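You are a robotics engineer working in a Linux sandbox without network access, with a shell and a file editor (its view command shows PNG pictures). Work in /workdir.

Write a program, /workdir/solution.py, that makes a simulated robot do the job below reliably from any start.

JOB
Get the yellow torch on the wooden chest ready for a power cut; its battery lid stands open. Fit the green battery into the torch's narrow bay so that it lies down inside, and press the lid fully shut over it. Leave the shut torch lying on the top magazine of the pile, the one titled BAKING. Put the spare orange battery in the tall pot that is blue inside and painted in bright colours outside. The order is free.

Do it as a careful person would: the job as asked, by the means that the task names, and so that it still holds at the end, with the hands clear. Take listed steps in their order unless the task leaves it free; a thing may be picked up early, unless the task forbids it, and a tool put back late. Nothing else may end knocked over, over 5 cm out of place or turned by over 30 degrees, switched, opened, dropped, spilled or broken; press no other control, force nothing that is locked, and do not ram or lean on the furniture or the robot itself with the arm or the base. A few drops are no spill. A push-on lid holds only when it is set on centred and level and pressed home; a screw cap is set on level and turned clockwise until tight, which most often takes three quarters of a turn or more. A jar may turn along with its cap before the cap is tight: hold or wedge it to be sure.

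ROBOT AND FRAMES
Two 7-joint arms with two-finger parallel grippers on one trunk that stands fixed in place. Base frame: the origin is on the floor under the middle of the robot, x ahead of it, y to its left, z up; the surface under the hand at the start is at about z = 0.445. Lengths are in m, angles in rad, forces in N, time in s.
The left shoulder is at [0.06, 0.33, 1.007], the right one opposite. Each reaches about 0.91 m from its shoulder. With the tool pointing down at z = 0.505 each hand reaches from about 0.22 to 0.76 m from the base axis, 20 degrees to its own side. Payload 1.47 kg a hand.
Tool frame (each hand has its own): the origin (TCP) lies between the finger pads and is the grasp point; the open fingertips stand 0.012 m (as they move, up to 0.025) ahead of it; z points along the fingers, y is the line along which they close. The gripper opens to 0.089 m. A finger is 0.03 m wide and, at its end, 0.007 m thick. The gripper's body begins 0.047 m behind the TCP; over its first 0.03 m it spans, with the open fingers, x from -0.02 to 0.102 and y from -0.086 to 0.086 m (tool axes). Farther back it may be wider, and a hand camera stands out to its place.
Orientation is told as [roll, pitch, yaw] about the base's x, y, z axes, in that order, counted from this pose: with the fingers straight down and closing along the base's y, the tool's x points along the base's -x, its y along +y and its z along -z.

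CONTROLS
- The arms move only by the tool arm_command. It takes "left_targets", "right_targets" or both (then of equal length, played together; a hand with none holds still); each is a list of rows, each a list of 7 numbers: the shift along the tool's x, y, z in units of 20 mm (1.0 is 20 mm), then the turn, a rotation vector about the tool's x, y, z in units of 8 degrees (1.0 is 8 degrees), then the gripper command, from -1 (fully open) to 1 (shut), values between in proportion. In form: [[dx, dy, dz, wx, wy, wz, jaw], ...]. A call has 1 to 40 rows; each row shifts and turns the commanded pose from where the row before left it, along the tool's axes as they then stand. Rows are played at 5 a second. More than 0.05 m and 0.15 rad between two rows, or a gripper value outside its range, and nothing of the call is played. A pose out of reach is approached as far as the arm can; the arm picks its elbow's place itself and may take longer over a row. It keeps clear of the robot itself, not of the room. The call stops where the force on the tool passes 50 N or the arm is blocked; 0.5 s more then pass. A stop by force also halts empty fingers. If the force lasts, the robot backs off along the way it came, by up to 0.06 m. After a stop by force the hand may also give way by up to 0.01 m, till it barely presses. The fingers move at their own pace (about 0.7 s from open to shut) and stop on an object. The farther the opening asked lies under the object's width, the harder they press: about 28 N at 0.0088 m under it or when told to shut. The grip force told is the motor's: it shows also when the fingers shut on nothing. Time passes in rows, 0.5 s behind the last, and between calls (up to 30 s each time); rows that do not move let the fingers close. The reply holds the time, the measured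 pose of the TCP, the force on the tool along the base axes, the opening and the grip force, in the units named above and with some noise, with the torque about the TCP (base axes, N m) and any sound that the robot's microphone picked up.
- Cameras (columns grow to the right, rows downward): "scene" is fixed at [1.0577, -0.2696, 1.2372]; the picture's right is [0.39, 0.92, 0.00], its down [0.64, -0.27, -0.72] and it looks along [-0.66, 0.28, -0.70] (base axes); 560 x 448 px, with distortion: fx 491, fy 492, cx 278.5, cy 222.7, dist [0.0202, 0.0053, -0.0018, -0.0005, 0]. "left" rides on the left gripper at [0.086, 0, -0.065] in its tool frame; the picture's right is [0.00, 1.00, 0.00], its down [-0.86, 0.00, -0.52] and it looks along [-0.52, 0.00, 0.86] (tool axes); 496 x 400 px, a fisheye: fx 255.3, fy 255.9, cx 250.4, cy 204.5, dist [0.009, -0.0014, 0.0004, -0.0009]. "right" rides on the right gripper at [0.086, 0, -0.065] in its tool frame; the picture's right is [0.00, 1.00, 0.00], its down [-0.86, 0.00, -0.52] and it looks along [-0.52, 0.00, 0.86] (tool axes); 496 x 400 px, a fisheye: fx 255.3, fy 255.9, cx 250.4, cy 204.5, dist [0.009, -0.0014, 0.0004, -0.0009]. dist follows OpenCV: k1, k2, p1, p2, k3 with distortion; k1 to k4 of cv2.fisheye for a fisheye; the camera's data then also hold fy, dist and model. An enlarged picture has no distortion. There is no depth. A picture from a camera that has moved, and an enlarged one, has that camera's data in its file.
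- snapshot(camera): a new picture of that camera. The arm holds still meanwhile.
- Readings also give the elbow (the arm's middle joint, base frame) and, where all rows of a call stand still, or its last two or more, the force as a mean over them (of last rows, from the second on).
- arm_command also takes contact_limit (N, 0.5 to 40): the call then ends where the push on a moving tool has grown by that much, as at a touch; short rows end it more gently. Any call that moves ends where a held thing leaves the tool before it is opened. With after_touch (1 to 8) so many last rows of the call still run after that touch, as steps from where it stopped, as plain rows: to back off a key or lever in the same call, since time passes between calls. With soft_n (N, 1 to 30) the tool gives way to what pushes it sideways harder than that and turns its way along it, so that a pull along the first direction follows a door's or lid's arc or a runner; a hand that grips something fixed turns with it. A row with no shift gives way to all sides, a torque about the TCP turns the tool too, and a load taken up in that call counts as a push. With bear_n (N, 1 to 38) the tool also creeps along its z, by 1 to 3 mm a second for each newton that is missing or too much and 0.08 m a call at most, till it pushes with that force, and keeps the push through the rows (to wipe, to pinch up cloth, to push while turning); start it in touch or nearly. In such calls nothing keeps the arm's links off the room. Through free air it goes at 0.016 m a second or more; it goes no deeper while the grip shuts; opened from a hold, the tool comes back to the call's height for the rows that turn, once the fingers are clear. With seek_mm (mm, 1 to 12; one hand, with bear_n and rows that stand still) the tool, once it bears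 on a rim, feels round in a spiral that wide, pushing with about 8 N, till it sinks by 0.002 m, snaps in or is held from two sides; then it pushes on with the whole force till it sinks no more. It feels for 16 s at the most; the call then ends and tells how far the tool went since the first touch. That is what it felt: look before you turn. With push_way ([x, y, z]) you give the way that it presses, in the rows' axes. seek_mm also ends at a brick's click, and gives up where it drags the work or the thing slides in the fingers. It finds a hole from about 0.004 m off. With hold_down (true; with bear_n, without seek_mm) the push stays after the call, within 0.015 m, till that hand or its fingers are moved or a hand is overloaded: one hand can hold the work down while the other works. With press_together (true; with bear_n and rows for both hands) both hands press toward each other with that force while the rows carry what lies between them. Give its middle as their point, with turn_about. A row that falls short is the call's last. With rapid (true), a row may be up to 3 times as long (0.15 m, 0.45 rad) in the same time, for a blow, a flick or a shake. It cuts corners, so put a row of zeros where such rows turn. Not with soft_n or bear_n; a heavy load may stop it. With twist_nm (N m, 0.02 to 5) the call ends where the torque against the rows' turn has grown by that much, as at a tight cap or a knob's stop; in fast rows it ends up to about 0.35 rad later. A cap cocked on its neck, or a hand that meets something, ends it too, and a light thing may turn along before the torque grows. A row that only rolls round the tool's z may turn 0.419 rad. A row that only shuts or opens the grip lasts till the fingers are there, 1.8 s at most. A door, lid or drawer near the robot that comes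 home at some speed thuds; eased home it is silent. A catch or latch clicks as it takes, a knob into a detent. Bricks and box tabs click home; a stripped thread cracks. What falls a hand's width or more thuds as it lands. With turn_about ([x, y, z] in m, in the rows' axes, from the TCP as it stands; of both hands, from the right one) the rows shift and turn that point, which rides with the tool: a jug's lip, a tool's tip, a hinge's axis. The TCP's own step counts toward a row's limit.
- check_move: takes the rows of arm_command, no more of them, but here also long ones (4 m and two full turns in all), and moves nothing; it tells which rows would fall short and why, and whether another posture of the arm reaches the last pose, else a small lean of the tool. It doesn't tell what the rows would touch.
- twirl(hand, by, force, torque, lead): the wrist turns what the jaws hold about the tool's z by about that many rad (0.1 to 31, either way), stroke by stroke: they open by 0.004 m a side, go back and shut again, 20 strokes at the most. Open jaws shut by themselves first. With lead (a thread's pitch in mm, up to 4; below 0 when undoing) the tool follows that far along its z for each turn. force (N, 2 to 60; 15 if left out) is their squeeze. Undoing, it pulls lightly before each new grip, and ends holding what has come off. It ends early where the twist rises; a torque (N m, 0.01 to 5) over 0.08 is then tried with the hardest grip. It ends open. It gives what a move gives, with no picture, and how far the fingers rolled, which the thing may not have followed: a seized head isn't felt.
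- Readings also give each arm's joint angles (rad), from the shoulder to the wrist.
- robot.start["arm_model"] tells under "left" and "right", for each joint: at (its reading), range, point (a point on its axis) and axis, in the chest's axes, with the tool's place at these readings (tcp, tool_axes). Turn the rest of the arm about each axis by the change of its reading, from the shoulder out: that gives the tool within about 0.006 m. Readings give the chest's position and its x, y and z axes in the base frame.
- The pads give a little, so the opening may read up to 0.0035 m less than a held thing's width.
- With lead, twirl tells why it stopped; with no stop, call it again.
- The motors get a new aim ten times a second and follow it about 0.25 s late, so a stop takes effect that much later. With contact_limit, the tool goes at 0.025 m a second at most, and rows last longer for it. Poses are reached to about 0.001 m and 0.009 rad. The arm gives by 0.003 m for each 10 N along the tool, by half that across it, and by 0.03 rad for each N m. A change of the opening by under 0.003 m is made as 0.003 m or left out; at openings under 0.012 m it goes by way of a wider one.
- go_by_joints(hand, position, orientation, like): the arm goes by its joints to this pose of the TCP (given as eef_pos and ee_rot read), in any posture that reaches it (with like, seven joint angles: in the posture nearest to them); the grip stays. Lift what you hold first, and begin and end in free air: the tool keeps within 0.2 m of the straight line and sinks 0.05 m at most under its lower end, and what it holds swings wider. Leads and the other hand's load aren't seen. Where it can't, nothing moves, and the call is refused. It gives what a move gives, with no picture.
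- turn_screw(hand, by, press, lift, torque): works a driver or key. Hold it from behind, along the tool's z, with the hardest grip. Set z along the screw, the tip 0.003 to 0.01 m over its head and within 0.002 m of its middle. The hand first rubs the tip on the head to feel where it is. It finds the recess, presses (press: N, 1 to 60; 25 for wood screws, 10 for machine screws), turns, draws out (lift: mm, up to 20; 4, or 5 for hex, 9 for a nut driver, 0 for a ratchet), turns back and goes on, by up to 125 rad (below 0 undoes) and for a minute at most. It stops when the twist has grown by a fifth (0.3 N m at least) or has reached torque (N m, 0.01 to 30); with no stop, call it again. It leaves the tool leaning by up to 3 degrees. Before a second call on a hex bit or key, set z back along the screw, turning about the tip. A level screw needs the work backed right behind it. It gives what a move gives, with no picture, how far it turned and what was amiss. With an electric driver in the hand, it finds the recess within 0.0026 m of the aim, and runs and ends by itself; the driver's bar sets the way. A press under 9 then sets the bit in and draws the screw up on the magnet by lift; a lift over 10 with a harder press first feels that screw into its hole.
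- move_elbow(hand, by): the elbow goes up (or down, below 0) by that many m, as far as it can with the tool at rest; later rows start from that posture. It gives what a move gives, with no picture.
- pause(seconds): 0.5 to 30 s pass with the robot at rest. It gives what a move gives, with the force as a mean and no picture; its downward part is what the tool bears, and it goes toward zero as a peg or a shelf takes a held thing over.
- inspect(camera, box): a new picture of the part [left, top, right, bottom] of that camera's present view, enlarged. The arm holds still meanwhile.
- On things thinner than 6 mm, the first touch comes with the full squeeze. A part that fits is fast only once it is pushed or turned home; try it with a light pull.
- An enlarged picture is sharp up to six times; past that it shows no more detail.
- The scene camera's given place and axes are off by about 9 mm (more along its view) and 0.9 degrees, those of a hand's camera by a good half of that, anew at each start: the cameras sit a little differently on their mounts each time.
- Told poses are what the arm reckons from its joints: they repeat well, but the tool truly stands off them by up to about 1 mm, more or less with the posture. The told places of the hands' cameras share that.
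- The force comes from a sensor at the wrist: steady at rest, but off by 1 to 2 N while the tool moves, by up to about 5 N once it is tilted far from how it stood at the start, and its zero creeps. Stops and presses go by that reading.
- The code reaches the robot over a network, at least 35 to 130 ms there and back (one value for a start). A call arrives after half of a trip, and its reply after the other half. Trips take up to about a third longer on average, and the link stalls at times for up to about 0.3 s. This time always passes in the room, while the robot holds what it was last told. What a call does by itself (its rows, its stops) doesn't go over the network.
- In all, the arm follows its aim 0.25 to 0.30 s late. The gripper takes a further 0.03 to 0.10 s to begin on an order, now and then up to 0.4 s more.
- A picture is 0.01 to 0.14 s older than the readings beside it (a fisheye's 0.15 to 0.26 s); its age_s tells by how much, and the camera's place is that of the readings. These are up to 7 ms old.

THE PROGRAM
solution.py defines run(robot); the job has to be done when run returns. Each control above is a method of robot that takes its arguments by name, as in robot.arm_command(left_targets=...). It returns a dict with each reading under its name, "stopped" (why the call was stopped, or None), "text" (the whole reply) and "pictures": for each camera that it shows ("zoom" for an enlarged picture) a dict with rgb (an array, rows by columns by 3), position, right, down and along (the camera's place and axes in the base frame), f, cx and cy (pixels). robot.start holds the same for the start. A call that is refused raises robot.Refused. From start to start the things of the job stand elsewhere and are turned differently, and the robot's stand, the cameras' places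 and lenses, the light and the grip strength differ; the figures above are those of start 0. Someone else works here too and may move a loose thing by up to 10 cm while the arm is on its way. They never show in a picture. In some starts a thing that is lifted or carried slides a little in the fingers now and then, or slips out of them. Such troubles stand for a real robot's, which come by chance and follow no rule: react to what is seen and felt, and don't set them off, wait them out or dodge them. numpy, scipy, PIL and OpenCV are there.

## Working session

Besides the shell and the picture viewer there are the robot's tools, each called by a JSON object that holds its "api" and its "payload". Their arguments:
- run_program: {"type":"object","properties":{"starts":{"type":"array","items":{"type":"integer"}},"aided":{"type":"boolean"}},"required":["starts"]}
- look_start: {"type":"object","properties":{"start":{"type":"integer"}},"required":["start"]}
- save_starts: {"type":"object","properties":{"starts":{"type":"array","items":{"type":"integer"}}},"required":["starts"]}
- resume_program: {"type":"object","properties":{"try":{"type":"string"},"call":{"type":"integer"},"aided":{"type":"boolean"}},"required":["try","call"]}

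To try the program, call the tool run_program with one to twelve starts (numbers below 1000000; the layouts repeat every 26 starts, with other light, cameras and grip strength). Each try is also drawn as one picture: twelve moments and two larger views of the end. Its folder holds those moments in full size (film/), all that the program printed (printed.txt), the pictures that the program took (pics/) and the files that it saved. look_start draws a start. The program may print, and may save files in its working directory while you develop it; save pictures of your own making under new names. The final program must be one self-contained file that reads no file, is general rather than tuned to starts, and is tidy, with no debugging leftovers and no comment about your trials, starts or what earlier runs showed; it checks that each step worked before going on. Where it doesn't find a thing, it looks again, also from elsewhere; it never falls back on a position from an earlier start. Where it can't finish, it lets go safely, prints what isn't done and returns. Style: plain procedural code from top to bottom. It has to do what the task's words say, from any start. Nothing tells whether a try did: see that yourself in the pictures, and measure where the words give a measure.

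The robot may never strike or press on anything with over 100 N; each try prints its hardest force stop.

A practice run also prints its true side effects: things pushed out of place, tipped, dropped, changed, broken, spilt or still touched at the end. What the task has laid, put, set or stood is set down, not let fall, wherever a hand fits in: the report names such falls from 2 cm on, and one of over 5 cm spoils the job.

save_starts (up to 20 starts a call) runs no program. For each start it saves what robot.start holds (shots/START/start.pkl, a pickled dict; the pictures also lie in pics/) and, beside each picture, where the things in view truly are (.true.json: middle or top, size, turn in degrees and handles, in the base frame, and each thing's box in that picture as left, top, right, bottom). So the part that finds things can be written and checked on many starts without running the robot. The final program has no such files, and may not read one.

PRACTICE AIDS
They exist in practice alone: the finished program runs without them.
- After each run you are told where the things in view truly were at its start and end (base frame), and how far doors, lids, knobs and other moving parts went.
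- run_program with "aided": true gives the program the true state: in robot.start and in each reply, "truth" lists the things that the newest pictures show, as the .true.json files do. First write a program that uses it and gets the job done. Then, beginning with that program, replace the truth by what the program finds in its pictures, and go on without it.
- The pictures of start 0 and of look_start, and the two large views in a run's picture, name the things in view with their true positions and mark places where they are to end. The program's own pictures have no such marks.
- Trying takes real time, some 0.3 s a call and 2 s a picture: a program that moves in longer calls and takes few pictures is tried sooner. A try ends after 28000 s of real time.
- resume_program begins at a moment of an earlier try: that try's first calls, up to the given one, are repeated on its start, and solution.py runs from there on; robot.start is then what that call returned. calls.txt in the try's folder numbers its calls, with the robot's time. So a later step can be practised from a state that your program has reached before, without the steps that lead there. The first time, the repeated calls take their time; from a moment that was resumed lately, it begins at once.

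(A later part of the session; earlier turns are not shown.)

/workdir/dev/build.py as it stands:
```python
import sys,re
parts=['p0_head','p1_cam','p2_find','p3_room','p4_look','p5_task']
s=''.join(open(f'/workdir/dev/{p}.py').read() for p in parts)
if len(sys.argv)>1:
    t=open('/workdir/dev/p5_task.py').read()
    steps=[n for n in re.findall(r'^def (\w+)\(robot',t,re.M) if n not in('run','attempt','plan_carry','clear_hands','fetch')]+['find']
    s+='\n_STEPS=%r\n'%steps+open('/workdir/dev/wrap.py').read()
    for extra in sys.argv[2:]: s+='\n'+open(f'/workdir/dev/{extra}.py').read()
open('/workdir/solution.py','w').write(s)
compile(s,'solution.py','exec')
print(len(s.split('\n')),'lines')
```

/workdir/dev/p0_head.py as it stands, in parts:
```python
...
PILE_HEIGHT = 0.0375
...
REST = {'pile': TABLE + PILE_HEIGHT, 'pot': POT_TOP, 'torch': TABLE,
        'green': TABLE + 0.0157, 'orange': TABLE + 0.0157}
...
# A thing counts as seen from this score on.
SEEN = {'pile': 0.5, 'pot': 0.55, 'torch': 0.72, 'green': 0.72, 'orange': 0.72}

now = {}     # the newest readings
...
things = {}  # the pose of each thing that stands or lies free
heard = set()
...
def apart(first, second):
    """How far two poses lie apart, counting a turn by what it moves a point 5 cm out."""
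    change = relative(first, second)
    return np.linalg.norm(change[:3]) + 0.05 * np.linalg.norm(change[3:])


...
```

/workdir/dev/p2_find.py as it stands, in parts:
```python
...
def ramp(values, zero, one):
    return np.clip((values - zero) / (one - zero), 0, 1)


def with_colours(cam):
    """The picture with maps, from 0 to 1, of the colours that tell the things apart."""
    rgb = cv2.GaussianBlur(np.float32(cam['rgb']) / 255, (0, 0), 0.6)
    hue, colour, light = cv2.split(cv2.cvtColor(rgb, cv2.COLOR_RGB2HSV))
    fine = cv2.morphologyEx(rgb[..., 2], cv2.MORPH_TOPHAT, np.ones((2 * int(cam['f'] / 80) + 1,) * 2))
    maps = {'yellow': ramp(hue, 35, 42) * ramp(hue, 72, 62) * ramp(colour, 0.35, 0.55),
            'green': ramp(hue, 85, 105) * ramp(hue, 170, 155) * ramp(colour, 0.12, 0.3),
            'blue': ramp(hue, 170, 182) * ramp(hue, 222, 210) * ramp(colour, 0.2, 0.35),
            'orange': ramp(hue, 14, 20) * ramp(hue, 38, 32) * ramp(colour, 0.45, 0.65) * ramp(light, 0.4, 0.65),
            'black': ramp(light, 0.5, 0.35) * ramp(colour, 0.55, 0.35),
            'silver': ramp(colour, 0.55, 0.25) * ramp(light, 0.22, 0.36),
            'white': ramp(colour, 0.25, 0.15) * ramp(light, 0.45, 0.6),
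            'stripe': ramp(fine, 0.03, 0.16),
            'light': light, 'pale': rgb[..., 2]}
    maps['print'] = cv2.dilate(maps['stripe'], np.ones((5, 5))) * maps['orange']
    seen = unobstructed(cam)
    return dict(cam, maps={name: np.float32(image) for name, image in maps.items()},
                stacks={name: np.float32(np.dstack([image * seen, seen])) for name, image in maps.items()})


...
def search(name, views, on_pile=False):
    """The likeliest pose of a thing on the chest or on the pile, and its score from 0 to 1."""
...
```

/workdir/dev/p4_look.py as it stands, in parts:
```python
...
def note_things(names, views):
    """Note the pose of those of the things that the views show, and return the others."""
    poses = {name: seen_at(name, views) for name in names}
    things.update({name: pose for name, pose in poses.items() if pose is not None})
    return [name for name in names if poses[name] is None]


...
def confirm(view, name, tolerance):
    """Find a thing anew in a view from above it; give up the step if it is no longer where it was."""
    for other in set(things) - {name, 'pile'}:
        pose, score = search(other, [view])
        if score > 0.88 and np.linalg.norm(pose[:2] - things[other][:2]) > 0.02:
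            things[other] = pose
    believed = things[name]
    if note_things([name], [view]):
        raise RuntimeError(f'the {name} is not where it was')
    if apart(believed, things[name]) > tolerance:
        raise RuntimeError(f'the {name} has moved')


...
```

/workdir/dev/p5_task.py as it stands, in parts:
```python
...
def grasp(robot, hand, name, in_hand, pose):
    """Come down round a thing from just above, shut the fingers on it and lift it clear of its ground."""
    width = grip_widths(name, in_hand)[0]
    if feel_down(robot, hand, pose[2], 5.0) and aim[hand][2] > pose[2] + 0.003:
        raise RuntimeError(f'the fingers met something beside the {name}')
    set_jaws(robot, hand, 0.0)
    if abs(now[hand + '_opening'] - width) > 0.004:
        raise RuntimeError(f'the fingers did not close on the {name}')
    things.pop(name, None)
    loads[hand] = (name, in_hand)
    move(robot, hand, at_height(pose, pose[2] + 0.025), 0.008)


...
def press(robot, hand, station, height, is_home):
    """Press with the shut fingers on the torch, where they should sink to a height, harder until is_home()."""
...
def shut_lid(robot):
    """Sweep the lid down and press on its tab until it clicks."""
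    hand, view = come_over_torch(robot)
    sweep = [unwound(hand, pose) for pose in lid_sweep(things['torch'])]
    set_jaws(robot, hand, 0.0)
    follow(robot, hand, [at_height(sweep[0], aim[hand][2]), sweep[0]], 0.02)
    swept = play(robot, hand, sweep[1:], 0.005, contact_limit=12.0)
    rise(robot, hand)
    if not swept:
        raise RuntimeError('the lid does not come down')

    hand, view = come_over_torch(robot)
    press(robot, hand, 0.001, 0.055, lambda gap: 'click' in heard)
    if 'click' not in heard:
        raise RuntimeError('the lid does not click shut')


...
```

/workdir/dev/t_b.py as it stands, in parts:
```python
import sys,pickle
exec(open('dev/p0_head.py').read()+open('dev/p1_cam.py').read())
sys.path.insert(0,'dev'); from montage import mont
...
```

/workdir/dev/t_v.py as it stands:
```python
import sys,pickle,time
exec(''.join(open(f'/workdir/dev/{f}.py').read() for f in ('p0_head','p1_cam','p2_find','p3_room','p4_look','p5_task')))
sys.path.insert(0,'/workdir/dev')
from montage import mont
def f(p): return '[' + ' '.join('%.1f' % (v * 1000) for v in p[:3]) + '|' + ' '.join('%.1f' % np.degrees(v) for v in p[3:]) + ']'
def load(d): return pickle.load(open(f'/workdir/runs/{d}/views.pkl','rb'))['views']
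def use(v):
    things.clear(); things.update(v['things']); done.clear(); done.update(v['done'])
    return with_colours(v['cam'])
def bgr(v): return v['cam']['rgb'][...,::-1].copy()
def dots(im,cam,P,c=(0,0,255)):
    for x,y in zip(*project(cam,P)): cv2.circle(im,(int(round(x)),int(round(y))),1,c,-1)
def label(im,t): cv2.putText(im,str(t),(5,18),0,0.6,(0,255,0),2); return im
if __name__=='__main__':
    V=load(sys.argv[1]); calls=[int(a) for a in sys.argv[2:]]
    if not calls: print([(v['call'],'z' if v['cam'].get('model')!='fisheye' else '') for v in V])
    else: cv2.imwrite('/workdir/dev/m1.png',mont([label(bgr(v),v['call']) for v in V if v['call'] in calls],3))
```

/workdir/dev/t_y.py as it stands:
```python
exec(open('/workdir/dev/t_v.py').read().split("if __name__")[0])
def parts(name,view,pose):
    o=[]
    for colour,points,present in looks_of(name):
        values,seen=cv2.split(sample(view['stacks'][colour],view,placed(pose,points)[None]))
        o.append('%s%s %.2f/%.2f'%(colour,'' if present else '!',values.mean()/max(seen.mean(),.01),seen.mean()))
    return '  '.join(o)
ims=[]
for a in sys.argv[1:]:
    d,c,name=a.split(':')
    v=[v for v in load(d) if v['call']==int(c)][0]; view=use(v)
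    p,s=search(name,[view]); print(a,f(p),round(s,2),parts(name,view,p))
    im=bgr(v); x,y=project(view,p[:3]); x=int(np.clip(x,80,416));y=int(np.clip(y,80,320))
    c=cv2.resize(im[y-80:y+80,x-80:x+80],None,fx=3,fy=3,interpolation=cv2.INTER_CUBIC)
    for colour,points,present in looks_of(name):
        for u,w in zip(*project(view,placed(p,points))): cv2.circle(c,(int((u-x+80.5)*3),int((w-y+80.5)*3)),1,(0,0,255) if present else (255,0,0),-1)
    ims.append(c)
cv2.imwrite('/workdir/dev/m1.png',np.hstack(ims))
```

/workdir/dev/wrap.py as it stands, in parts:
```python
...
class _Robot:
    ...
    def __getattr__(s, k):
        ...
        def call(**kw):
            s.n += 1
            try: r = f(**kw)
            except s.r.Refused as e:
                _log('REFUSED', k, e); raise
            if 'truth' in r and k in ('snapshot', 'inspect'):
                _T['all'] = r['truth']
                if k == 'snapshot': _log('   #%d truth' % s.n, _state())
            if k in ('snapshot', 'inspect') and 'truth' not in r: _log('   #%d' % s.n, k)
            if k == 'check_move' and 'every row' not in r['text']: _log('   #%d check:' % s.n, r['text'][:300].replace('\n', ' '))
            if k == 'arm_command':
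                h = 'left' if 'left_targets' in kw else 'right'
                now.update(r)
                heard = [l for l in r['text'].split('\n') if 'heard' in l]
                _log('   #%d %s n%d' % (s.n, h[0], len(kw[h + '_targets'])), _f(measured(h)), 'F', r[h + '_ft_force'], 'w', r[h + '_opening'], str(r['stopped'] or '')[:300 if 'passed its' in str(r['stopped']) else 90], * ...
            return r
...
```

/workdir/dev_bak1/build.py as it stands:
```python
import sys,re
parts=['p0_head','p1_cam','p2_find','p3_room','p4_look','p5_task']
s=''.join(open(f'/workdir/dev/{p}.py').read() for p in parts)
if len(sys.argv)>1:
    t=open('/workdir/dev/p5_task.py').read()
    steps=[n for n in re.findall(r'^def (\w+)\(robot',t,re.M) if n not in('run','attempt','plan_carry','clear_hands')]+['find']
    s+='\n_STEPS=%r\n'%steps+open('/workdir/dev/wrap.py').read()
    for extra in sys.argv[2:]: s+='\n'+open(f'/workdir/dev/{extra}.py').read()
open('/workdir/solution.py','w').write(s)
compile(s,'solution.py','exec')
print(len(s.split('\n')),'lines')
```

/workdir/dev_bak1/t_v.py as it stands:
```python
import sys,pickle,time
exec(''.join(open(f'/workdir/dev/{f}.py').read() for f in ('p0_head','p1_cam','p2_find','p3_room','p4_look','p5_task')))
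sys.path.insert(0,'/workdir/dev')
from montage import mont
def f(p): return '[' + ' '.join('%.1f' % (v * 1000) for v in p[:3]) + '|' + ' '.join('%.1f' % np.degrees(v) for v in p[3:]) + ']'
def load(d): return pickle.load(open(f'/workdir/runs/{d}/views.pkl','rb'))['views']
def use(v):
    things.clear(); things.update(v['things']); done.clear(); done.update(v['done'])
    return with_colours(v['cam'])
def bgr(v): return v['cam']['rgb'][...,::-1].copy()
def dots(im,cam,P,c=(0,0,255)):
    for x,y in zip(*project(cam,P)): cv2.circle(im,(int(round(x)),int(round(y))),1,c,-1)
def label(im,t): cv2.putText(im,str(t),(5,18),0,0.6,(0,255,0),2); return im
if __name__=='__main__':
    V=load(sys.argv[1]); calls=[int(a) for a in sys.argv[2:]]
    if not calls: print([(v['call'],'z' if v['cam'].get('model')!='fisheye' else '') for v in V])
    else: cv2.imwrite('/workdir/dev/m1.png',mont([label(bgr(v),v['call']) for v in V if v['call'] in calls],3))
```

```bash
cd /workdir && python - <<'E'
import re
def sub(p,a,b):
    s=open(p).read(); assert s.count(a)==1,(p,a,s.count(a)); open(p,'w').write(s.replace(a,b))
sub('dev/wrap.py',"'w', r[h + '_opening'], str(","'w', r[h + '_opening'], 'q(%s)' % ','.join('%.0f' % v for v in np.degrees(r[h + '_joint angles'])), str(")
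sub('dev/p2_find.py',"ramp(hue, 72, 62) * ramp(colour, 0.35, 0.55),","ramp(hue, 72, 62) * ramp(colour + 0.3 * ramp(light, 0.9, 0.98), 0.35, 0.55),")
sub('dev/p4_look.py','''    believed = things[name]
    if note_things([name], [view]):
        raise RuntimeError(f'the {name} is not where it was')
    if apart(believed, things[name]) > tolerance:
        raise RuntimeError(f'the {name} has moved')
''','''    pose, score = search(name, [view], things[name][2] > REST[name] + PILE_HEIGHT / 2)
    if score < 0.75 * SEEN[name] or apart(things[name], pose) > tolerance:
        note_things([name], [view])
        raise RuntimeError(f'the {name} is not where it was')
    things[name] = pose
''')
sub('dev/p5_task.py',"if abs(now[hand + '_opening'] - width) > 0.004:","if not -0.005 < now[hand + '_opening'] - width < 0.009:")
E
python dev/t_y.py 017_start34:143:torch; python dev/t_e.py torch 017 | cut -c1-1500; grep -h heard runs/017*/log.txt | sed -E 's/.*(\[heard.*)/\1/' | sort | uniq -c
```

```text
017_start34:143:torch [660.2 -149.6 445.0|296.7 0.0 0.0] 0.87 yellow 0.86/1.00  yellow 0.83/1.00  black 0.99/1.00  black 0.97/1.00  yellow! 0.32/1.00
under free 17/26:66=0.94(-2,1,-0) 17/26:98=0.96(-2,0,-0) 17/26:108=0.95(-2,0,-0) 17/26:116=0.90(-3,1,1) 17/26:128=0.92(-2,0,1) 17/26:131=0.85(-2,-2,-2) 17/26:145=0.92(-3,0,1) 17/27:71=0.88(-2,-0,0) 17/27:103=0.85(-2,0,1) 17/27:113=0.88(-2,-0,-0) 17/27:121=0.84(-1,1,1) 17/27:133=0.93(-4,3,1) 17/27:136=0.87(-3,4,2) 17/27:150=0.95(-3,2,0) 17/28:88=0.91(-1,-0,-0) 17/28:91=0.87(-2,-1,0) 17/28:118=0.92(-2,-1,-0) 17/28:121=0.87(-1,0,0) 17/28:149=0.90(-2,-0,-1) 17/28:152=0.87(-3,-0,-1) 17/28:179=0.91(-2,1,-0) 17/28:182=0.87(-2,1,-1) 17/28:209=0.92(-2,-1,-1) 17/28:235=0.94(-1,1,0) 17/28:267=0.97(-1,2,0) 17/28:277=0.95(-1,2,0) 17/28:285=0.89(-1,2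,0) 17/28:297=0.92(-3,4,-1) 17/28:300=0.87(-3,5,1) 17/28:314=0.95(-3,3,-0) 17/31:66=0.96(-0,-1,-1) 17/31:105=0.98(-1,-1,-1) 17/31:115=0.95(-1,-1,-1) 17/31:123=0.90(-1,-2,-2) 17/31:135=0.92(-1,0,-2) 17/31:138=0.88(1,-3,-1) 17/31:152=0.93(-0,1,0) 17/34:91=0.96(-1,1,-0) 17/34:125=0.93(-2,1,-0) 17/34:135=0.95(-1,1,-0) 17/34:143=0.87(-2,2,1) 17/34:163=0.85(-2,2,1) 17/34:183=0.86(-2,2,1) 17/34:204=0.85(-1,2,1) 17/34:224=0.86(-2,2,1) 17/34:244=0.84(-2,2,1) 17/34:264=0.86(-2,2,1) 17/34:285=0.87(-1,3,1) 17/36:177=0.89(-2,1,-2) 17/36:180=0.86(-2,2,-0) 17/36:208=0.90(-2,2,-1) 17/36:211=0.86(-2,2,-1) 17/36:238=0.88(-2,-1,2) 17/36:241=0.86(-2,0,-1) 17/36:269=0.87(-1,-0,3) 17/36:272=0.84(-1,2,1) 17/36:300=0.88(-2,0,2) 17/36:303=0.84(-2,2,2) 17/36:331=0.88(-1,0,2) 17/36:334=0.86(-1,1,3) 17/36:362=0.88(-2,-1,1) 17/36:365=0.85(-2,1,2) 17/36:393=0.89(-3,1,3) 17/
under held 17/26:84=0.90(-3,3,0) 17/26:88=0.49(-12,-1,-10) 17/27:89=0.65(-2,1,2) 17/27:93=0.41(-13,1,4) 17/28:253=0.89(-2,0,-1) 17/28:257=0.50(-14,-1,-2) 17/31:86=0.90(-1,1,-1) 17/31:90=0.44(-14,0,2) 17/34:111=0.88(-1,2,0) 17/34:115=0.42(-10,2,4) 17/37:89=0.90(-3,-2,-0) 17/37:93=0.58X(95,259,132) 17/38:85=0.90(-2,-3,-2) 17/38:89=0.51(-3,-3,-9)
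false [('017_start28', 57.2, np.float64(0.8)), ('017_start28', 241, np.float64(0.8)), ('017_start28', 113.2, np.float64(0.79)), ('017_start37', 41, np.float64(0.75)), ('017_start37', 18.1, np.float64(0.68)), ('017_start28', 83, np.float64(0.64))]
true others [0.44 0.45 0.45 0.45 0.45 0.46 0.59 0.61 0.61 0.62 0.65 0.67 0.67 0.67
 0.68 0.68 0.68 0.68 0.69 0.69 0.69 0.69 0.69 0.71 0.71 0.71 0.72 0.72
 0.72 0.72 0.72 0.72 0.72 0.73 0.73 0.73 0.73 0.73 0.73 0.73 0.73 0.73
 0.74 0.74 0.74 0.74 0.74 0.74 0.74 0.75 0.75 0.75 0.76 0.76 0.76 0.76
 0.76 0.77 0.77 0.77 0.77 0.78 0.78 0.78 0.78 0.78 0.79 0.79 0.79 0.79
 0.8  0.8  0.8  0.8  0.8  0.8  0.8  0.8  0.8  0.8  0.8  0.8  0.81 0.81
 0.81 0.81 0.81 0.81 0.81 0.81 0.81 0.81 0.81 0.81 0.81 0.81 0.81 0.82
 0.82 0.82 0.82 0.82 0.82 0.82 0.82 0.82 0.82 0.82 0.82 0.82 0.82 0.82
 0.82 0.82 0.82 0.83 0.83 0.83 0.83 0.83 0.83 0.83 0.83 0.83 0.83 0.83
 0.83 0.83 0.83 0.83 0.84 0.84 0.84 0.84 0.84 0.84 0.84 0.84 0.84 0.84
 0.84 0.84 0.84 0.84 0.85 0.85 0.85 0.85 0.85 0.85 0.86 0.86 0.86 0.86
 0.86 0.87 0.87 0.87 0.87 0.87 0.87 0.87 0.88 0.88 0.88 0.88 0.88 0.88
 0.88 0.88 0.88 0.88 0.88 0.88 0.88 0.89 0.89 0.89 0.89 0.9  0.9  0.91
 0.91 0.92 0.92 0.92 0.92 0.92 0.92 0.92 0.92 0.92 0.92 0.92 0.92 0.92
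 0.93 0.93 0.93 0.93 0.93 0.94 0.94 0.95 0.98 0.99]
yaw wrong [('017_start26', 88, np.float64(0.49), -10), ('017_start28', 36.0, np.float64(0.46), 37), ('017_start28', 57.0, np.float64(0.44), 37), ('017_start28', 113.0, np.float64(0.45), 38), ('017_start28', 144.0, np.float64(0.45), 38), ('017_start28', 174.0, np.float64(0.45), 39), ('017_start28', 204.0, np.float64(0.45), 39), ('017_start36', 41, np.float64(0.68), -16), ('017_start37', 76, np.float64(0.62), 60)]
      1   78.5    #56 r n1 [313.5 -184.5 568.4 | -149.7 -0.1 0.3] F [-0.4, -0.2, -0.2] w 0.0376  heard: thud
      1   84.5    #56 r n1 [378.8 -22.6 569.3 | -29.9 0.1 0.1] F [-0.2, 0.3, 0.3] w 0.0374  heard: thud
      1   89.8    #59 l n1 [384.0 -244.2 568.1 | 210.1 0.1 0.0] F [-0.2, -0.2, 0.0] w 0.0376  heard: thud
      1  115.5    #77 r n1 [349.4 -289.0 568.8 | -0.1 -0.1 -0.3] F [0.0, 0.1, 0.3] w 0.0377  heard: thud
      1  168.0    #120 r n21 [471.2 51.9 525.3 | -22.5 0.2 -0.0] F [0.8, 0.7, 1.0] w 0.0 stopped in row 13 (right hand): the force on the tool changed by as much as was asked; the heard: click
      1  180.3    #125 r n22 [511.8 -29.7 525.7 | -173.7 0.1 0.5] F [0.3, -0.2, 1.2] w 0.0 stopped in row 13 (right hand): the force on the tool changed by as much as was asked; the heard: click
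      1  185.3    #123 r n22 [540.1 57.3 525.8 | -263.3 -0.4 0.2] F [-1.0, -0.7, 2.5] w 0.0 stopped in row 14 (right hand): the force on the tool changed by as much as was asked; the heard: click
      1  189.4    #127 r n21 [516.9 -92.0 525.2 | 13.8 -0.1 0.5] F [-1.3, -0.3, 3.1] w 0.0 stopped in row 11 (right hand): the force on the tool changed by as much as was asked; the heard: click
      1  410.3    #289 r n21 [343.6 -105.6 525.1 | -156.7 0.3 0.5] F [-0.2, -0.7, 2.2] w 0.0 stopped in row 12 (right hand): the force on the tool changed by as much as was asked; the heard: click
```

```bash
cd /workdir && sed -i "s/v\['call'\]==int(c)/abs(v['call']-float(c))<.01/" dev/t_y.py && python dev/t_y.py 017_start28:57.2:torch 017_start28:241:torch 017_start37:41:torch; grep -h '#24[01] \|#57 \|#41 ' runs/017_start28/log.txt runs/017_start37/log.txt | cut -c1-200
```

```text
017_start28:57.2:torch [276.5 -62.9 445.0|337.0 0.0 0.0] 0.8 yellow 0.91/1.00  yellow 0.78/1.00  black 0.98/1.00  black 0.92/1.00  yellow! 0.54/1.00
017_start28:241:torch [285.8 -96.4 445.0|314.1 0.0 0.0] 0.8 yellow 0.91/1.00  yellow 0.62/1.00  black 1.00/0.98  black 1.00/1.00  yellow! 0.47/1.00
017_start37:41:torch [489.3 -195.2 445.0|69.8 0.0 0.0] 0.75 yellow 0.57/1.00  yellow 1.00/0.92  black 0.75/1.00  black 0.91/1.00  yellow! 0.43/0.88
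  61.6    #41 truth r[0.616, -0.262, 0.461]/138.0/0 lid 100.0 t[0.307, -0.058, 0.473]/132.0/0 r[0.523, -0.157, 0.461]/-97.0/0 p[0.349, -0.289, 0.52]/-77.0/0
  80.0    #57 truth r[0.616, -0.262, 0.461]/138.0/0 lid 100.0 t[0.307, -0.058, 0.473]/132.0/0 r[0.523, -0.157, 0.461]/-97.0/0 p[0.349, -0.289, 0.52]/-77.0/0
 336.6    #241 truth r[0.616, -0.262, 0.461]/138.0/0 lid 100.0 t[0.342, -0.104, 0.473]/113.0/0 r[0.349, -0.285, 0.465]/-95.0/71 p[0.349, -0.289, 0.52]/-77.0/0
  54.6    #41 truth r[0.653, -0.135, 0.461]/149.0/0 lid 100.0 t[0.457, -0.18, 0.473]/-18.0/0 r[0.639, -0.279, 0.461]/101.0/0 p[0.293, -0.127, 0.52]/114.0/0
  82.9    #57 r n5 [292.3 -128.3 608.6 | -180.1 -0.2 0.0] F [0.1, 0.0, 0.1] w 0.0377 
 326.8    #241 r n14 [498.3 0.2 719.6 | -108.6 -0.2 0.3] F [-0.3, -0.3, 0.5] w 0.0888 
```

View /workdir/dev/m1.png

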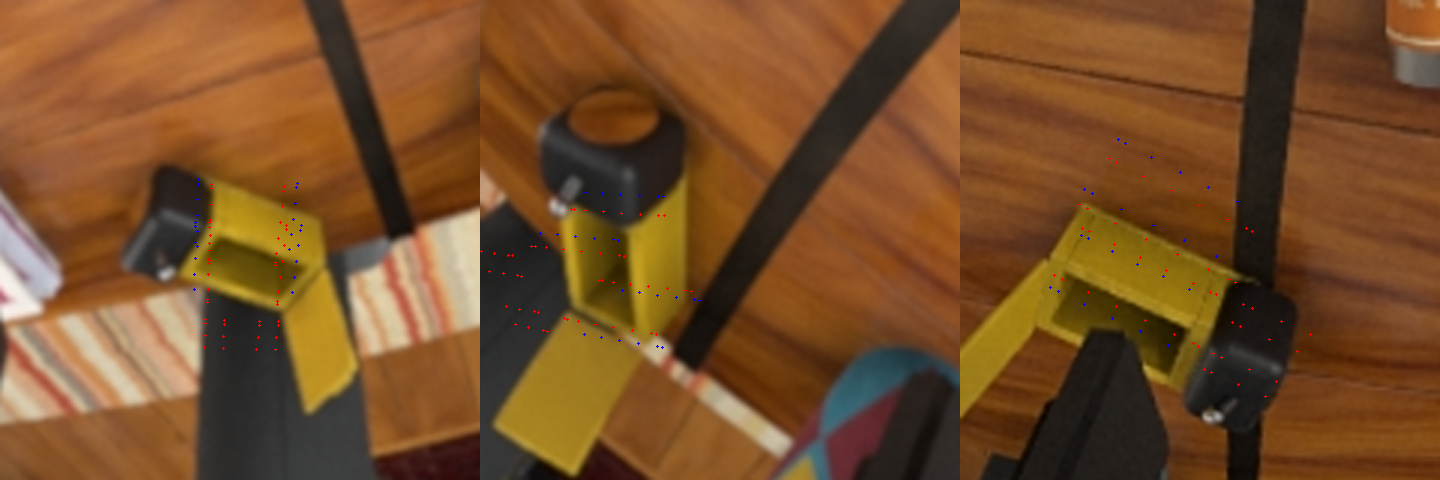

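```bash
cd /workdir && python - <<'E'
def sub(p,a,b):
    s=open(p).read(); assert s.count(a)==1,(p,a,s.count(a)); open(p,'w').write(s.replace(a,b))
sub('dev/p5_task.py','''    press(robot, hand, 0.001, 0.055, lambda gap: 'click' in heard)
    if 'click' not in heard:
''','''    heard.clear()
    if press(robot, hand, 0.001, 0.055, lambda gap: 'click' in heard) > 0.003 and 'click' not in heard:
''')
sub('dev/p0_head.py',"'green': 0.72, 'orange': 0.72}","'green': 0.66, 'orange': 0.66}")
E
python dev/build.py dev
```

```text
1338 lines
```

{"api": "run_program", "payload": {"starts": [37,36], "aided": true}}

```text
start 37: the program crashed; ended at 54 s after 41 calls; force stops 0; side effects: none; picture: runs/018_start37/film.png
truly, at the start (base frame, m): rechargeable battery middle [0.653, -0.135, 0.461], turned 149.0 degrees; battery bay of the torch top [0.464, -0.161, 0.45], turned -18.0 degrees; battery lid of the torch middle [0.478, -0.115, 0.532], turned to 100.0 degrees (shut 0.0, open 100.0); torch middle [0.457, -0.18, 0.473], turned -18.0 degrees; magazine middle [0.369, 0.194, 0.479], turned 91.0 degrees; rechargeable battery middle [0.639, -0.279, 0.461], turned 101.0 degrees; painted pot middle [0.293, -0.127, 0.52], turned 114.0 degrees; torch switch middle [0.446, -0.217, 0.51], turned to -0.0 degrees (shut 0.0, open 50.0)
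truly, at the end (base frame, m): rechargeable battery middle [0.653, -0.135, 0.461], turned 149.0 degrees; battery bay of the torch top [0.464, -0.161, 0.45], turned -18.0 degrees; battery lid of the torch middle [0.478, -0.115, 0.532], turned to 100.0 degrees (shut 0.0, open 100.0); torch middle [0.457, -0.18, 0.473], turned -18.0 degrees; magazine middle [0.369, 0.194, 0.479], turned 91.0 degrees; rechargeable battery middle [0.639, -0.279, 0.461], turned 101.0 degrees; painted pot middle [0.293, -0.127, 0.52], turned 114.0 degrees; torch switch middle [0.446, -0.217, 0.51], turned to -0.0 degrees (shut 0.0, open 50.0); tv remote mute key middle [0.336, 0.45, 0.466], slid to -0.0 (shut 0.0, open 0.002); disc player remote eject key middle [0.356, 0.54, 0.466], slid to -0.0 (shut 0.0, open 0.002); tv remote channel up key middle [0.302, 0.45, 0.466], slid to -0.0 (shut 0.0, open 0.002); tv remote middle [0.354, 0.45, 0.455], turned 90.0 degrees; disc player remote stop key middle [0.322, 0.54, 0.466], slid to -0.0 (shut 0.0, open 0.002); disc player remote middle [0.374, 0.54, 0.455], turned 90.0 degrees; tv remote power key middle [0.266, 0.45, 0.466], slid to -0.0 (shut 0.0, open 0.002); disc player remote play key middle [0.286, 0.54, 0.466], slid to -0.0 (shut 0.0, open 0.002)
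truly, parts that move: battery lid of the torch turns from 0 (shut) to 100 (open) degrees: 100 at the start, 100 to 100 on the way, 100 at the end; torch switch turns from 0 (shut) to 50 (open) degrees: -0 at the start, -0 to -0 on the way, -0 at the end; chest lid turns from 0 (shut) to 98 (open) degrees: -0 at the start, -0 to -0 on the way, -0 at the end; tv remote mute key slides from 0 (shut) to 2 (open) mm: -0 at the start, -0 to -0 on the way, -0 at the end; tv remote channel up key slides from 0 (shut) to 2 (open) mm: -0 at the start, -0 to -0 on the way, -0 at the end; tv remote power key slides from 0 (shut) to 2 (open) mm: -0 at the start, -0 to -0 on the way, -0 at the end; disc player remote eject key slides from 0 (shut) to 2 (open) mm: -0 at the start, -0 to -0 on the way, -0 at the end; disc player remote stop key slides from 0 (shut) to 2 (open) mm: -0 at the start, -0 to -0 on the way, -0 at the end
Traceback (most recent call last):
  File "solution.py", line 1336, in run
    try: _run(_Robot(robot))
         ~~~~^^^^^^^^^^^^^^^
  File "solution.py", line 1244, in run
    if attempt(robot, pot_orange):
       ~~~~~~~^^^^^^^^^^^^^^^^^^^
  File "solution.py", line 1229, in attempt
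    step(robot)
    ~~~~^^^^^^^
  File "solution.py", line 1323, in g
    try: return f(*a, **k)
                ~^^^^^^^^^
  File "solution.py", line 993, in pot_orange
    hand, end = fetch(robot, 'orange', ['right', 'left'], grips_on('orange', [0.0, np.pi]),
                ~~~~~^^^^^^^^^^^^^^^^^^^^^^^^^^^^^^^^^^^^^^^^^^^^^^^^^^^^^^^^^^^^^^^^^^^^^^
  File "solution.py", line 969, in fetch
    pick_up(robot, hand, name, in_hand, grip)
    ~~~~~~~^^^^^^^^^^^^^^^^^^^^^^^^^^^^^^^^^^
  File "solution.py", line 1323, in g
    try: return f(*a, **k)
                ~^^^^^^^^^
  File "solution.py", line 858, in pick_up
    confirm(look(robot, hand), name, 0.012)
    ~~~~~~~^^^^^^^^^^^^^^^^^^^^^^^^^^^^^^^^
  File "solution.py", line 762, in confirm
    pose, score = search(name, [view], things[name][2] > REST[name] + PILE_HEIGHT / 2)
                  ~~~~~~^^^^^^^^^^^^^^^^^^^^^^^^^^^^^^^^^^^^^^^^^^^^^^^^^^^^^^^^^^^^^^
  File "solution.py", line 1305, in g
    t = _time.process_time(); r = f(*a, **k); after(r, _time.process_time() - t, *a, **k); return r
                                              ~~~~~^^^^^^^^^^^^^^^^^^^^^^^^^^^^^^^^^^^^^^
  File "solution.py", line 1308, in <lambda>
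    _wrap('search', lambda r, t, name, views, on_pile=False: (r[1] > 0.45 or name in _CONF) and _log('  search', name, len(views), 'pile' * on_pile, '%.2f' % r[1], _f(r[0]), _truth(name, r[0]), '%.1fs' % t))
                                                                                                                                   ~~~~~~~^~~~~~~~~
TypeError: can't multiply sequence by non-int of type 'numpy.bool'

start 36: the program crashed; ended at 53 s after 41 calls; force stops 0; side effects: none; picture: runs/018_start36/film.png
truly, at the start (base frame, m): rechargeable battery middle [0.535, -0.227, 0.461], turned -129.0 degrees; battery bay of the torch top [0.589, -0.084, 0.45], turned -74.0 degrees; battery lid of the torch middle [0.636, -0.07, 0.532], turned to 100.0 degrees (shut 0.0, open 100.0); torch middle [0.569, -0.089, 0.473], turned -74.0 degrees; magazine middle [0.535, 0.166, 0.479], turned 91.0 degrees; rechargeable battery middle [0.719, -0.144, 0.461], turned -125.0 degrees; painted pot middle [0.414, -0.181, 0.52], turned 92.0 degrees; magazine middle [0.535, 0.161, 0.471], turned 98.0 degrees; torch switch middle [0.532, -0.1, 0.51], turned to -0.0 degrees (shut 0.0, open 50.0); magazine middle [0.535, 0.159, 0.464], turned 90.0 degrees; magazine middle [0.535, 0.166, 0.456], turned 96.0 degrees; magazine middle [0.535, 0.162, 0.449], turned 94.0 degrees
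truly, at the end (base frame, m): rechargeable battery middle [0.535, -0.227, 0.461], turned -129.0 degrees; battery bay of the torch top [0.589, -0.084, 0.45], turned -74.0 degrees; battery lid of the torch middle [0.636, -0.07, 0.532], turned to 100.0 degrees (shut 0.0, open 100.0); torch middle [0.569, -0.089, 0.473], turned -74.0 degrees; magazine middle [0.535, 0.166, 0.479], turned 91.0 degrees; rechargeable battery middle [0.719, -0.144, 0.461], turned -125.0 degrees; painted pot middle [0.414, -0.181, 0.52], turned 92.0 degrees; torch switch middle [0.532, -0.1, 0.51], turned to -0.0 degrees (shut 0.0, open 50.0); tv remote power key middle [0.432, 0.422, 0.466], slid to -0.0 (shut 0.0, open 0.002); disc player remote play key middle [0.452, 0.512, 0.466], slid to -0.0 (shut 0.0, open 0.002); tv remote channel up key middle [0.468, 0.422, 0.466], slid to -0.0 (shut 0.0, open 0.002); disc player remote stop key middle [0.488, 0.512, 0.466], slid to -0.0 (shut 0.0, open 0.002); tv remote mute key middle [0.502, 0.422, 0.466], slid to -0.0 (shut 0.0, open 0.002); magazine middle [0.535, 0.161, 0.471], turned 98.0 degrees; disc player remote eject key middle [0.522, 0.512, 0.466], slid to -0.0 (shut 0.0, open 0.002); magazine middle [0.535, 0.159, 0.464], turned 90.0 degrees
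truly, parts that move: battery lid of the torch turns from 0 (shut) to 100 (open) degrees: 100 at the start, 100 to 100 on the way, 100 at the end; torch switch turns from 0 (shut) to 50 (open) degrees: -0 at the start, -0 to -0 on the way, -0 at the end; tv remote power key slides from 0 (shut) to 2 (open) mm: -0 at the start, -0 to -0 on the way, -0 at the end; tv remote channel up key slides from 0 (shut) to 2 (open) mm: -0 at the start, -0 to -0 on the way, -0 at the end; chest lid turns from 0 (shut) to 98 (open) degrees: -0 at the start, -0 to -0 on the way, -0 at the end; tv remote mute key slides from 0 (shut) to 2 (open) mm: -0 at the start, -0 to -0 on the way, -0 at the end; disc player remote play key slides from 0 (shut) to 2 (open) mm: -0 at the start, -0 to -0 on the way, -0 at the end; disc player remote stop key slides from 0 (shut) to 2 (open) mm: -0 at the start, -0 to -0 on the way, -0 at the end
Traceback (most recent call last):
  File "solution.py", line 1336, in run
    try: _run(_Robot(robot))
         ~~~~^^^^^^^^^^^^^^^
  File "solution.py", line 1244, in run
    if attempt(robot, pot_orange):
       ~~~~~~~^^^^^^^^^^^^^^^^^^^
  File "solution.py", line 1229, in attempt
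    step(robot)
    ~~~~^^^^^^^
  File "solution.py", line 1323, in g
    try: return f(*a, **k)
                ~^^^^^^^^^
  File "solution.py", line 993, in pot_orange
    hand, end = fetch(robot, 'orange', ['right', 'left'], grips_on('orange', [0.0, np.pi]),
                ~~~~~^^^^^^^^^^^^^^^^^^^^^^^^^^^^^^^^^^^^^^^^^^^^^^^^^^^^^^^^^^^^^^^^^^^^^^
  File "solution.py", line 969, in fetch
    pick_up(robot, hand, name, in_hand, grip)
    ~~~~~~~^^^^^^^^^^^^^^^^^^^^^^^^^^^^^^^^^^
  File "solution.py", line 1323, in g
    try: return f(*a, **k)
                ~^^^^^^^^^
  File "solution.py", line 858, in pick_up
    confirm(look(robot, hand), name, 0.012)
    ~~~~~~~^^^^^^^^^^^^^^^^^^^^^^^^^^^^^^^^
  File "solution.py", line 762, in confirm
    pose, score = search(name, [view], things[name][2] > REST[name] + PILE_HEIGHT / 2)
                  ~~~~~~^^^^^^^^^^^^^^^^^^^^^^^^^^^^^^^^^^^^^^^^^^^^^^^^^^^^^^^^^^^^^^
  File "solution.py", line 1305, in g
    t = _time.process_time(); r = f(*a, **k); after(r, _time.process_time() - t, *a, **k); return r
                                              ~~~~~^^^^^^^^^^^^^^^^^^^^^^^^^^^^^^^^^^^^^^
  File "solution.py", line 1308, in <lambda>
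    _wrap('search', lambda r, t, name, views, on_pile=False: (r[1] > 0.45 or name in _CONF) and _log('  search', name, len(views), 'pile' * on_pile, '%.2f' % r[1], _f(r[0]), _truth(name, r[0]), '%.1fs' % t))
                                                                                                                                   ~~~~~~~^~~~~~~~~
TypeError: can't multiply sequence by non-int of type 'numpy.bool'
```

```bash
cd /workdir && sed -i "s/'pile' \* on_pile/'pile' * bool(on_pile)/" dev/wrap.py && python dev/build.py dev
```

```text
1338 lines
```

{"api": "run_program", "payload": {"starts": [37,36], "aided": true}}

```text
start 37: the program ran to its end; ended at 397 s after 293 calls; force stops 0; side effects: none; picture: runs/019_start37/film.png
truly, at the start (base frame, m): rechargeable battery middle [0.653, -0.135, 0.461], turned 149.0 degrees; battery bay of the torch top [0.464, -0.161, 0.45], turned -18.0 degrees; battery lid of the torch middle [0.478, -0.115, 0.532], turned to 100.0 degrees (shut 0.0, open 100.0); torch middle [0.457, -0.18, 0.473], turned -18.0 degrees; magazine middle [0.369, 0.194, 0.479], turned 91.0 degrees; rechargeable battery middle [0.639, -0.279, 0.461], turned 101.0 degrees; painted pot middle [0.293, -0.127, 0.52], turned 114.0 degrees; torch switch middle [0.446, -0.217, 0.51], turned to -0.0 degrees (shut 0.0, open 50.0)
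truly, at the end (base frame, m): rechargeable battery middle [0.467, -0.161, 0.466], turned -18.0 degrees; battery bay of the torch top [0.464, -0.16, 0.45], turned -18.0 degrees; battery lid of the torch middle [0.479, -0.114, 0.532], turned to 100.0 degrees (shut 0.0, open 100.0); torch middle [0.458, -0.179, 0.473], turned -18.0 degrees; magazine middle [0.369, 0.194, 0.479], turned 91.0 degrees; rechargeable battery middle [0.291, -0.123, 0.465], turned 100.0 degrees; painted pot middle [0.293, -0.127, 0.52], turned 114.0 degrees; tv remote mute key middle [0.336, 0.45, 0.466], slid to -0.0 (shut 0.0, open 0.002); disc player remote eject key middle [0.356, 0.54, 0.466], slid to -0.0 (shut 0.0, open 0.002); tv remote channel up key middle [0.302, 0.45, 0.466], slid to -0.0 (shut 0.0, open 0.002); tv remote middle [0.354, 0.45, 0.455], turned 90.0 degrees; disc player remote stop key middle [0.322, 0.54, 0.466], slid to -0.0 (shut 0.0, open 0.002); disc player remote middle [0.374, 0.54, 0.455], turned 90.0 degrees; tv remote power key middle [0.266, 0.45, 0.466], slid to -0.0 (shut 0.0, open 0.002); disc player remote play key middle [0.286, 0.54, 0.466], slid to -0.0 (shut 0.0, open 0.002); torch switch middle [0.446, -0.216, 0.51], turned to -0.0 degrees (shut 0.0, open 50.0)
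truly, parts that move: battery lid of the torch turns from 0 (shut) to 100 (open) degrees: 100 at the start, 100 to 100 on the way, 100 at the end; torch switch turns from 0 (shut) to 50 (open) degrees: -0 at the start, -0 to -0 on the way, -0 at the end; chest lid turns from 0 (shut) to 98 (open) degrees: -0 at the start, -0 to -0 on the way, -0 at the end; tv remote mute key slides from 0 (shut) to 2 (open) mm: -0 at the start, -0 to -0 on the way, -0 at the end; tv remote channel up key slides from 0 (shut) to 2 (open) mm: -0 at the start, -0 to -0 on the way, -0 at the end; tv remote power key slides from 0 (shut) to 2 (open) mm: -0 at the start, -0 to -0 on the way, -0 at the end; disc player remote eject key slides from 0 (shut) to 2 (open) mm: -0 at the start, -0 to -0 on the way, -0 at the end; disc player remote stop key slides from 0 (shut) to 2 (open) mm: -0 at the start, -0 to -0 on the way, -0 at the end
fit_green: the right hand finds no way
fit_green: the right hand fell short
fit_green: the right hand fell short
fit_green: the right hand fell short
fit_green: the right hand fell short
fit_green: the right hand fell short
fit_green: the right hand fell short
fit_green: the right hand fell short
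done: ['orange']

start 36: the program ran to its end; ended at 677 s after 404 calls; force stops 0; side effects: none; picture: runs/019_start36/film.png
truly, at the start (base frame, m): rechargeable battery middle [0.535, -0.227, 0.461], turned -129.0 degrees; battery bay of the torch top [0.589, -0.084, 0.45], turned -74.0 degrees; battery lid of the torch middle [0.636, -0.07, 0.532], turned to 100.0 degrees (shut 0.0, open 100.0); torch middle [0.569, -0.089, 0.473], turned -74.0 degrees; magazine middle [0.535, 0.166, 0.479], turned 91.0 degrees; rechargeable battery middle [0.719, -0.144, 0.461], turned -125.0 degrees; painted pot middle [0.414, -0.181, 0.52], turned 92.0 degrees; magazine middle [0.535, 0.161, 0.471], turned 98.0 degrees; torch switch middle [0.532, -0.1, 0.51], turned to -0.0 degrees (shut 0.0, open 50.0); magazine middle [0.535, 0.159, 0.464], turned 90.0 degrees; magazine middle [0.535, 0.166, 0.456], turned 96.0 degrees; magazine middle [0.535, 0.162, 0.449], turned 94.0 degrees
truly, at the end (base frame, m): rechargeable battery middle [0.556, 0.165, 0.503], turned -90.0 degrees; battery bay of the torch top [0.556, 0.163, 0.487], turned -90.0 degrees; battery lid of the torch middle [0.554, 0.163, 0.528], turned to -0.0 degrees (shut 0.0, open 100.0); torch middle [0.536, 0.163, 0.51], turned -90.0 degrees; magazine middle [0.535, 0.166, 0.479], turned 91.0 degrees; rechargeable battery middle [0.412, -0.182, 0.465], turned -115.0 degrees; painted pot middle [0.414, -0.181, 0.52], turned 92.0 degrees; tv remote power key middle [0.432, 0.422, 0.466], slid to -0.0 (shut 0.0, open 0.002); disc player remote play key middle [0.452, 0.512, 0.466], slid to -0.0 (shut 0.0, open 0.002); tv remote channel up key middle [0.468, 0.422, 0.466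], slid to -0.0 (shut 0.0, open 0.002); disc player remote stop key middle [0.488, 0.512, 0.466], slid to -0.0 (shut 0.0, open 0.002); tv remote mute key middle [0.502, 0.422, 0.466], slid to -0.0 (shut 0.0, open 0.002); disc player remote eject key middle [0.522, 0.512, 0.466], slid to -0.0 (shut 0.0, open 0.002); tv remote middle [0.52, 0.422, 0.455], turned 90.0 degrees; disc player remote middle [0.54, 0.512, 0.455], turned 90.0 degrees; torch switch middle [0.497, 0.163, 0.548], turned to -0.0 degrees (shut 0.0, open 50.0)
truly, parts that move: battery lid of the torch turns from 0 (shut) to 100 (open) degrees: 100 at the start, -0 to 100 on the way, -0 at the end; torch switch turns from 0 (shut) to 50 (open) degrees: -0 at the start, -0 to -0 on the way, -0 at the end; tv remote power key slides from 0 (shut) to 2 (open) mm: -0 at the start, -0 to -0 on the way, -0 at the end; tv remote channel up key slides from 0 (shut) to 2 (open) mm: -0 at the start, -0 to -0 on the way, -0 at the end; chest lid turns from 0 (shut) to 98 (open) degrees: -0 at the start, -0 to -0 on the way, -0 at the end; tv remote mute key slides from 0 (shut) to 2 (open) mm: -0 at the start, -0 to -0 on the way, -0 at the end; disc player remote play key slides from 0 (shut) to 2 (open) mm: -0 at the start, -0 to -0 on the way, -0 at the end; disc player remote stop key slides from 0 (shut) to 2 (open) mm: -0 at the start, -0 to -0 on the way, -0 at the end
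pot_orange: the orange is not where it was
fit_green: cannot make out the bay
fit_green: the green is not where it was
fit_green: cannot make out the bay
fit_green: cannot make out the bay
done: ['green', 'lid', 'orange', 'torch']
```

```bash
cd /workdir && grep ' q(' runs/019_start37/log.txt | head -62 | sed -E 's/ +/ /g; s/ F \[.*\] w [0-9.]+//; s/stopped.*//; s/\.[0-9] / /g' | awk 'NR<=12 || NR%2==0' | cut -c1-110; echo; grep -B4 '!! set_in_bay' runs/019_start36/log.txt | sed -E 's/ +/ /g' | cut -c1-180
```

```text
 3 #2 r n15 [399 -460 850 | -91 -0 -0.0] q(47,-23,-68,147,-30,47,-87) 
 5 #4 l n7 [439 200 820 | 25 0 -0.1] q(-10,2,29,142,-2,36,-134) 
 10 #8 l n14 [499 -0 720 | 108 0 -0.1] q(25,38,12,109,-13,35,-26) 
 15 #12 l n15 [560 169 770 | 200 0 0.1] q(25,27,-7,116,6,37,34) 
 19 #16 l n12 [459 240 709 | 269 0 -0.3] q(33,23,-17,140,22,19,85) 
 27 #20 l n26 [399 459 849 | 91 0 0.2] q(6,-10,-27,148,-7,41,-105) 
 30 #22 r n11 [440 -199 820 | -25 -0 0.1] q(119,-10,-101,142,-17,38,-123) 
 35 #26 r n14 [498 -0 720 | -108 0 -0.1] q(173,-53,-130,105,-54,49,-1) 
 39 #30 r n15 [558 -170 770 | -200 -0 0.1] q(156,-37,-135,114,-38,44,63) 
 44 #34 r n12 [459 -240 710 | -269 0 0.2] q(151,-28,-144,138,-43,25,133) 
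 52 #39 r n16 [637 -278 659 | -169 0 0.0] q(147,-64,-135,94,-58,48,28) 
 55 #42 r n4 [637 -281 534 | -168 0 -0.2] q(155,-80,-144,82,-63,41,27) 
 60 #47 r n12 [637 -281 474 | -168 0 -0.1] q(158,-89,-145,72,-65,39,26) 
 63 #49 r n4 [636 -281 499 | -168 0 -0.1] q(156,-85,-144,76,-65,40,27) 
 74 #54 r n1 [291 -129 644 | -180 0 0.1] q(148,-52,-127,147,-97,40,106) 
 80 #56 r n1 [291 -128 569 | -179 0 0.1] q(155,-66,-138,138,-111,41,113) 
 82 #58 r n2 [291 -129 659 | -180 0 0.1] q(147,-49,-125,149,-93,39,104) 
 89 #64 r n17 [467 -150 660 | -288 0 0.0] q(159,-45,-141,126,-62,31,175) 
 100 #77 r n4 [655 -137 534 | -118 0 -6.0] q(172,-93,-128,59,-73,62,-15) 
 107 #82 r n12 [652 -135 473 | -120 0 -6.0] q(175,-108,-115,43,-88,65,-17) 
 109 #84 r n4 [652 -136 499 | -120 -0 -6.1] q(171,-105,-115,51,-88,67,-15) 
 119 #87 r n5 [462 -162 606 | -287 0 -6.0] q(117,-113,-107,126,-118,84,174) 
 124 #95 r n2 [463 -161 521 | -287 0 -6.3] q(122,-112,-117,116,-122,71,174) 
 126 #97 r n1 [463 -161 520 | -287 0 -6.3] q(122,-111,-118,116,-121,70,175) 
 129 #99 r n1 [463 -161 514 | -287 0 -6.3] q(122,-111,-118,115,-122,69,175) 
 131 #101 r n3 [462 -160 660 | -287 0 -6.4] q(117,-112,-100,130,-112,90,175) 
 145 #109 r n14 [499 -0 720 | -108 0 -0.1] q(157,-92,-94,103,-93,86,8) 
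 154 #117 r n12 [459 -239 710 | -269 0 -0.3] q(111,-92,-97,133,-96,86,154) 
 160 #125 r n1 [468 -150 659 | -286 0 -0.2] q(125,-116,-95,125,-114,100,175) 
 164 #127 r n17 [462 -163 538 | -288 0 0.0] q(123,-116,-112,117,-122,84,175) 
 173 #129 r n4 [462 -164 611 | -288 0 -0.1] q(121,-116,-103,124,-118,94,175) 
 176 #131 r n5 [462 -165 651 | -287 0 -0.1] q(121,-116,-98,127,-115,99,175) 
 186 #134 r n38 [438 -197 818 | -26 0 0.0] q(116,-88,-81,135,-82,95,-82) 
 195 #142 r n15 [560 -170 769 | -200 0 0.0] q(133,-88,-90,109,-88,90,83) 
 203 #150 r n5 [469 -151 659 | -286 0 0.0] q(125,-116,-96,125,-114,100,175) 
 208 #155 r n3 [460 -162 552 | -288 0 0.3] q(123,-116,-110,119,-122,87,176) 
 215 #157 r n16 [461 -162 505 | -288 0 0.3] q(126,-116,-115,112,-124,79,176) 

 225.3 #151 r n20 [564.2 -76.5 606.0 | 0.1 0.2 -0.2] F [-0.2, -0.2, -0.8] w 0.0329 q(32,56,-6,99,11,25,-161) 
 226.5 #153 truth r[0.561, -0.077, 0.592]/-90.0/2 lid 100.0 t[0.542, -0.079, 0.473]/-90.0/0 r[0.412, -0.182, 0.465]/-115.0/72 p[0.414, -0.181, 0.52]/92.0/0
 226.5 fit light 0.74 [543.2 -78.0 444.3 | 0.3 0.0 0.0] change [-0.4 -0.2 -0.7 | 0.0 0.0 0.0] err(1.2 1.0 -0.7 | 0.3) tilt 0
 226.5 fit light 0.74 [543.2 -78.0 444.4 | 0.3 0.0 0.0] change [4.6 -0.2 -0.6 | 0.0 0.0 0.0] err(1.2 1.0 -0.6 | 0.3) tilt 0
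 226.5 !! set_in_bay cannot make out the bay
--
 301.1 #193 truth r[0.604, -0.259, 0.461]/-51.0/0 lid 100.0 t[0.542, -0.079, 0.473]/-90.0/0 r[0.412, -0.182, 0.465]/-115.0/72 p[0.414, -0.181, 0.52]/92.0/0
 301.1 search green 1 0.98 [602.2 -256.8 460.7 | 39.4 0.0 0.0] err(-0.1 2.8 -0.3 | 0.4) tilt 0 0.1s
 301.1 search green 1 0.98 [602.2 -256.8 460.7 | 39.4 0.0 0.0] err(-0.1 2.8 -0.3 | 0.4) tilt 0 0.1s
 301.1 !! pick_up the green is not where it was
 301.1 !! set_in_bay the green is not where it was
--
 378.5 #235 r n30 [563.8 -78.5 605.7 | 0.1 0.2 0.1] F [-0.1, -0.2, -0.4] w 0.0325 q(40,57,-13,98,25,28,-170) 
 379.6 #237 truth r[0.563, -0.078, 0.592]/-90.0/8 lid 100.0 t[0.542, -0.079, 0.473]/-90.0/0 r[0.412, -0.182, 0.465]/-115.0/72 p[0.414, -0.181, 0.52]/92.0/0
 379.6 fit light 0.73 [543.4 -77.8 444.3 | 0.2 0.0 0.0] change [-0.1 0.1 -0.7 | -0.0 0.0 0.0] err(1.4 1.2 -0.7 | 0.2) tilt 0
 379.6 fit light 0.73 [543.3 -77.8 444.3 | 0.3 0.0 0.0] change [4.9 0.1 -0.7 | 0.0 0.0 0.0] err(1.3 1.2 -0.7 | 0.3) tilt 0
 379.6 !! set_in_bay cannot make out the bay
--
 479.2 #286 r n31 [563.9 -78.2 606.4 | -0.0 0.3 0.4] F [-0.4, -0.2, -0.5] w 0.0319 q(35,56,-9,99,17,27,-165) 
 480.4 #288 truth r[0.563, -0.078, 0.592]/-90.0/12 lid 100.0 t[0.542, -0.079, 0.473]/-90.0/0 r[0.412, -0.182, 0.465]/-115.0/72 p[0.414, -0.181, 0.52]/92.0/0
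 480.4 fit light 0.66 [543.2 -78.1 444.9 | 0.3 0.0 0.0] change [-0.5 -0.2 -0.1 | 0.1 0.0 0.0] err(1.2 0.9 -0.1 | 0.3) tilt 0
 480.4 fit light 0.66 [543.1 -78.1 444.9 | 0.3 0.0 0.0] change [4.5 -0.2 -0.1 | 0.1 0.0 0.0] err(1.1 0.9 -0.1 | 0.3) tilt 0
 480.4 !! set_in_bay cannot make out the bay
```

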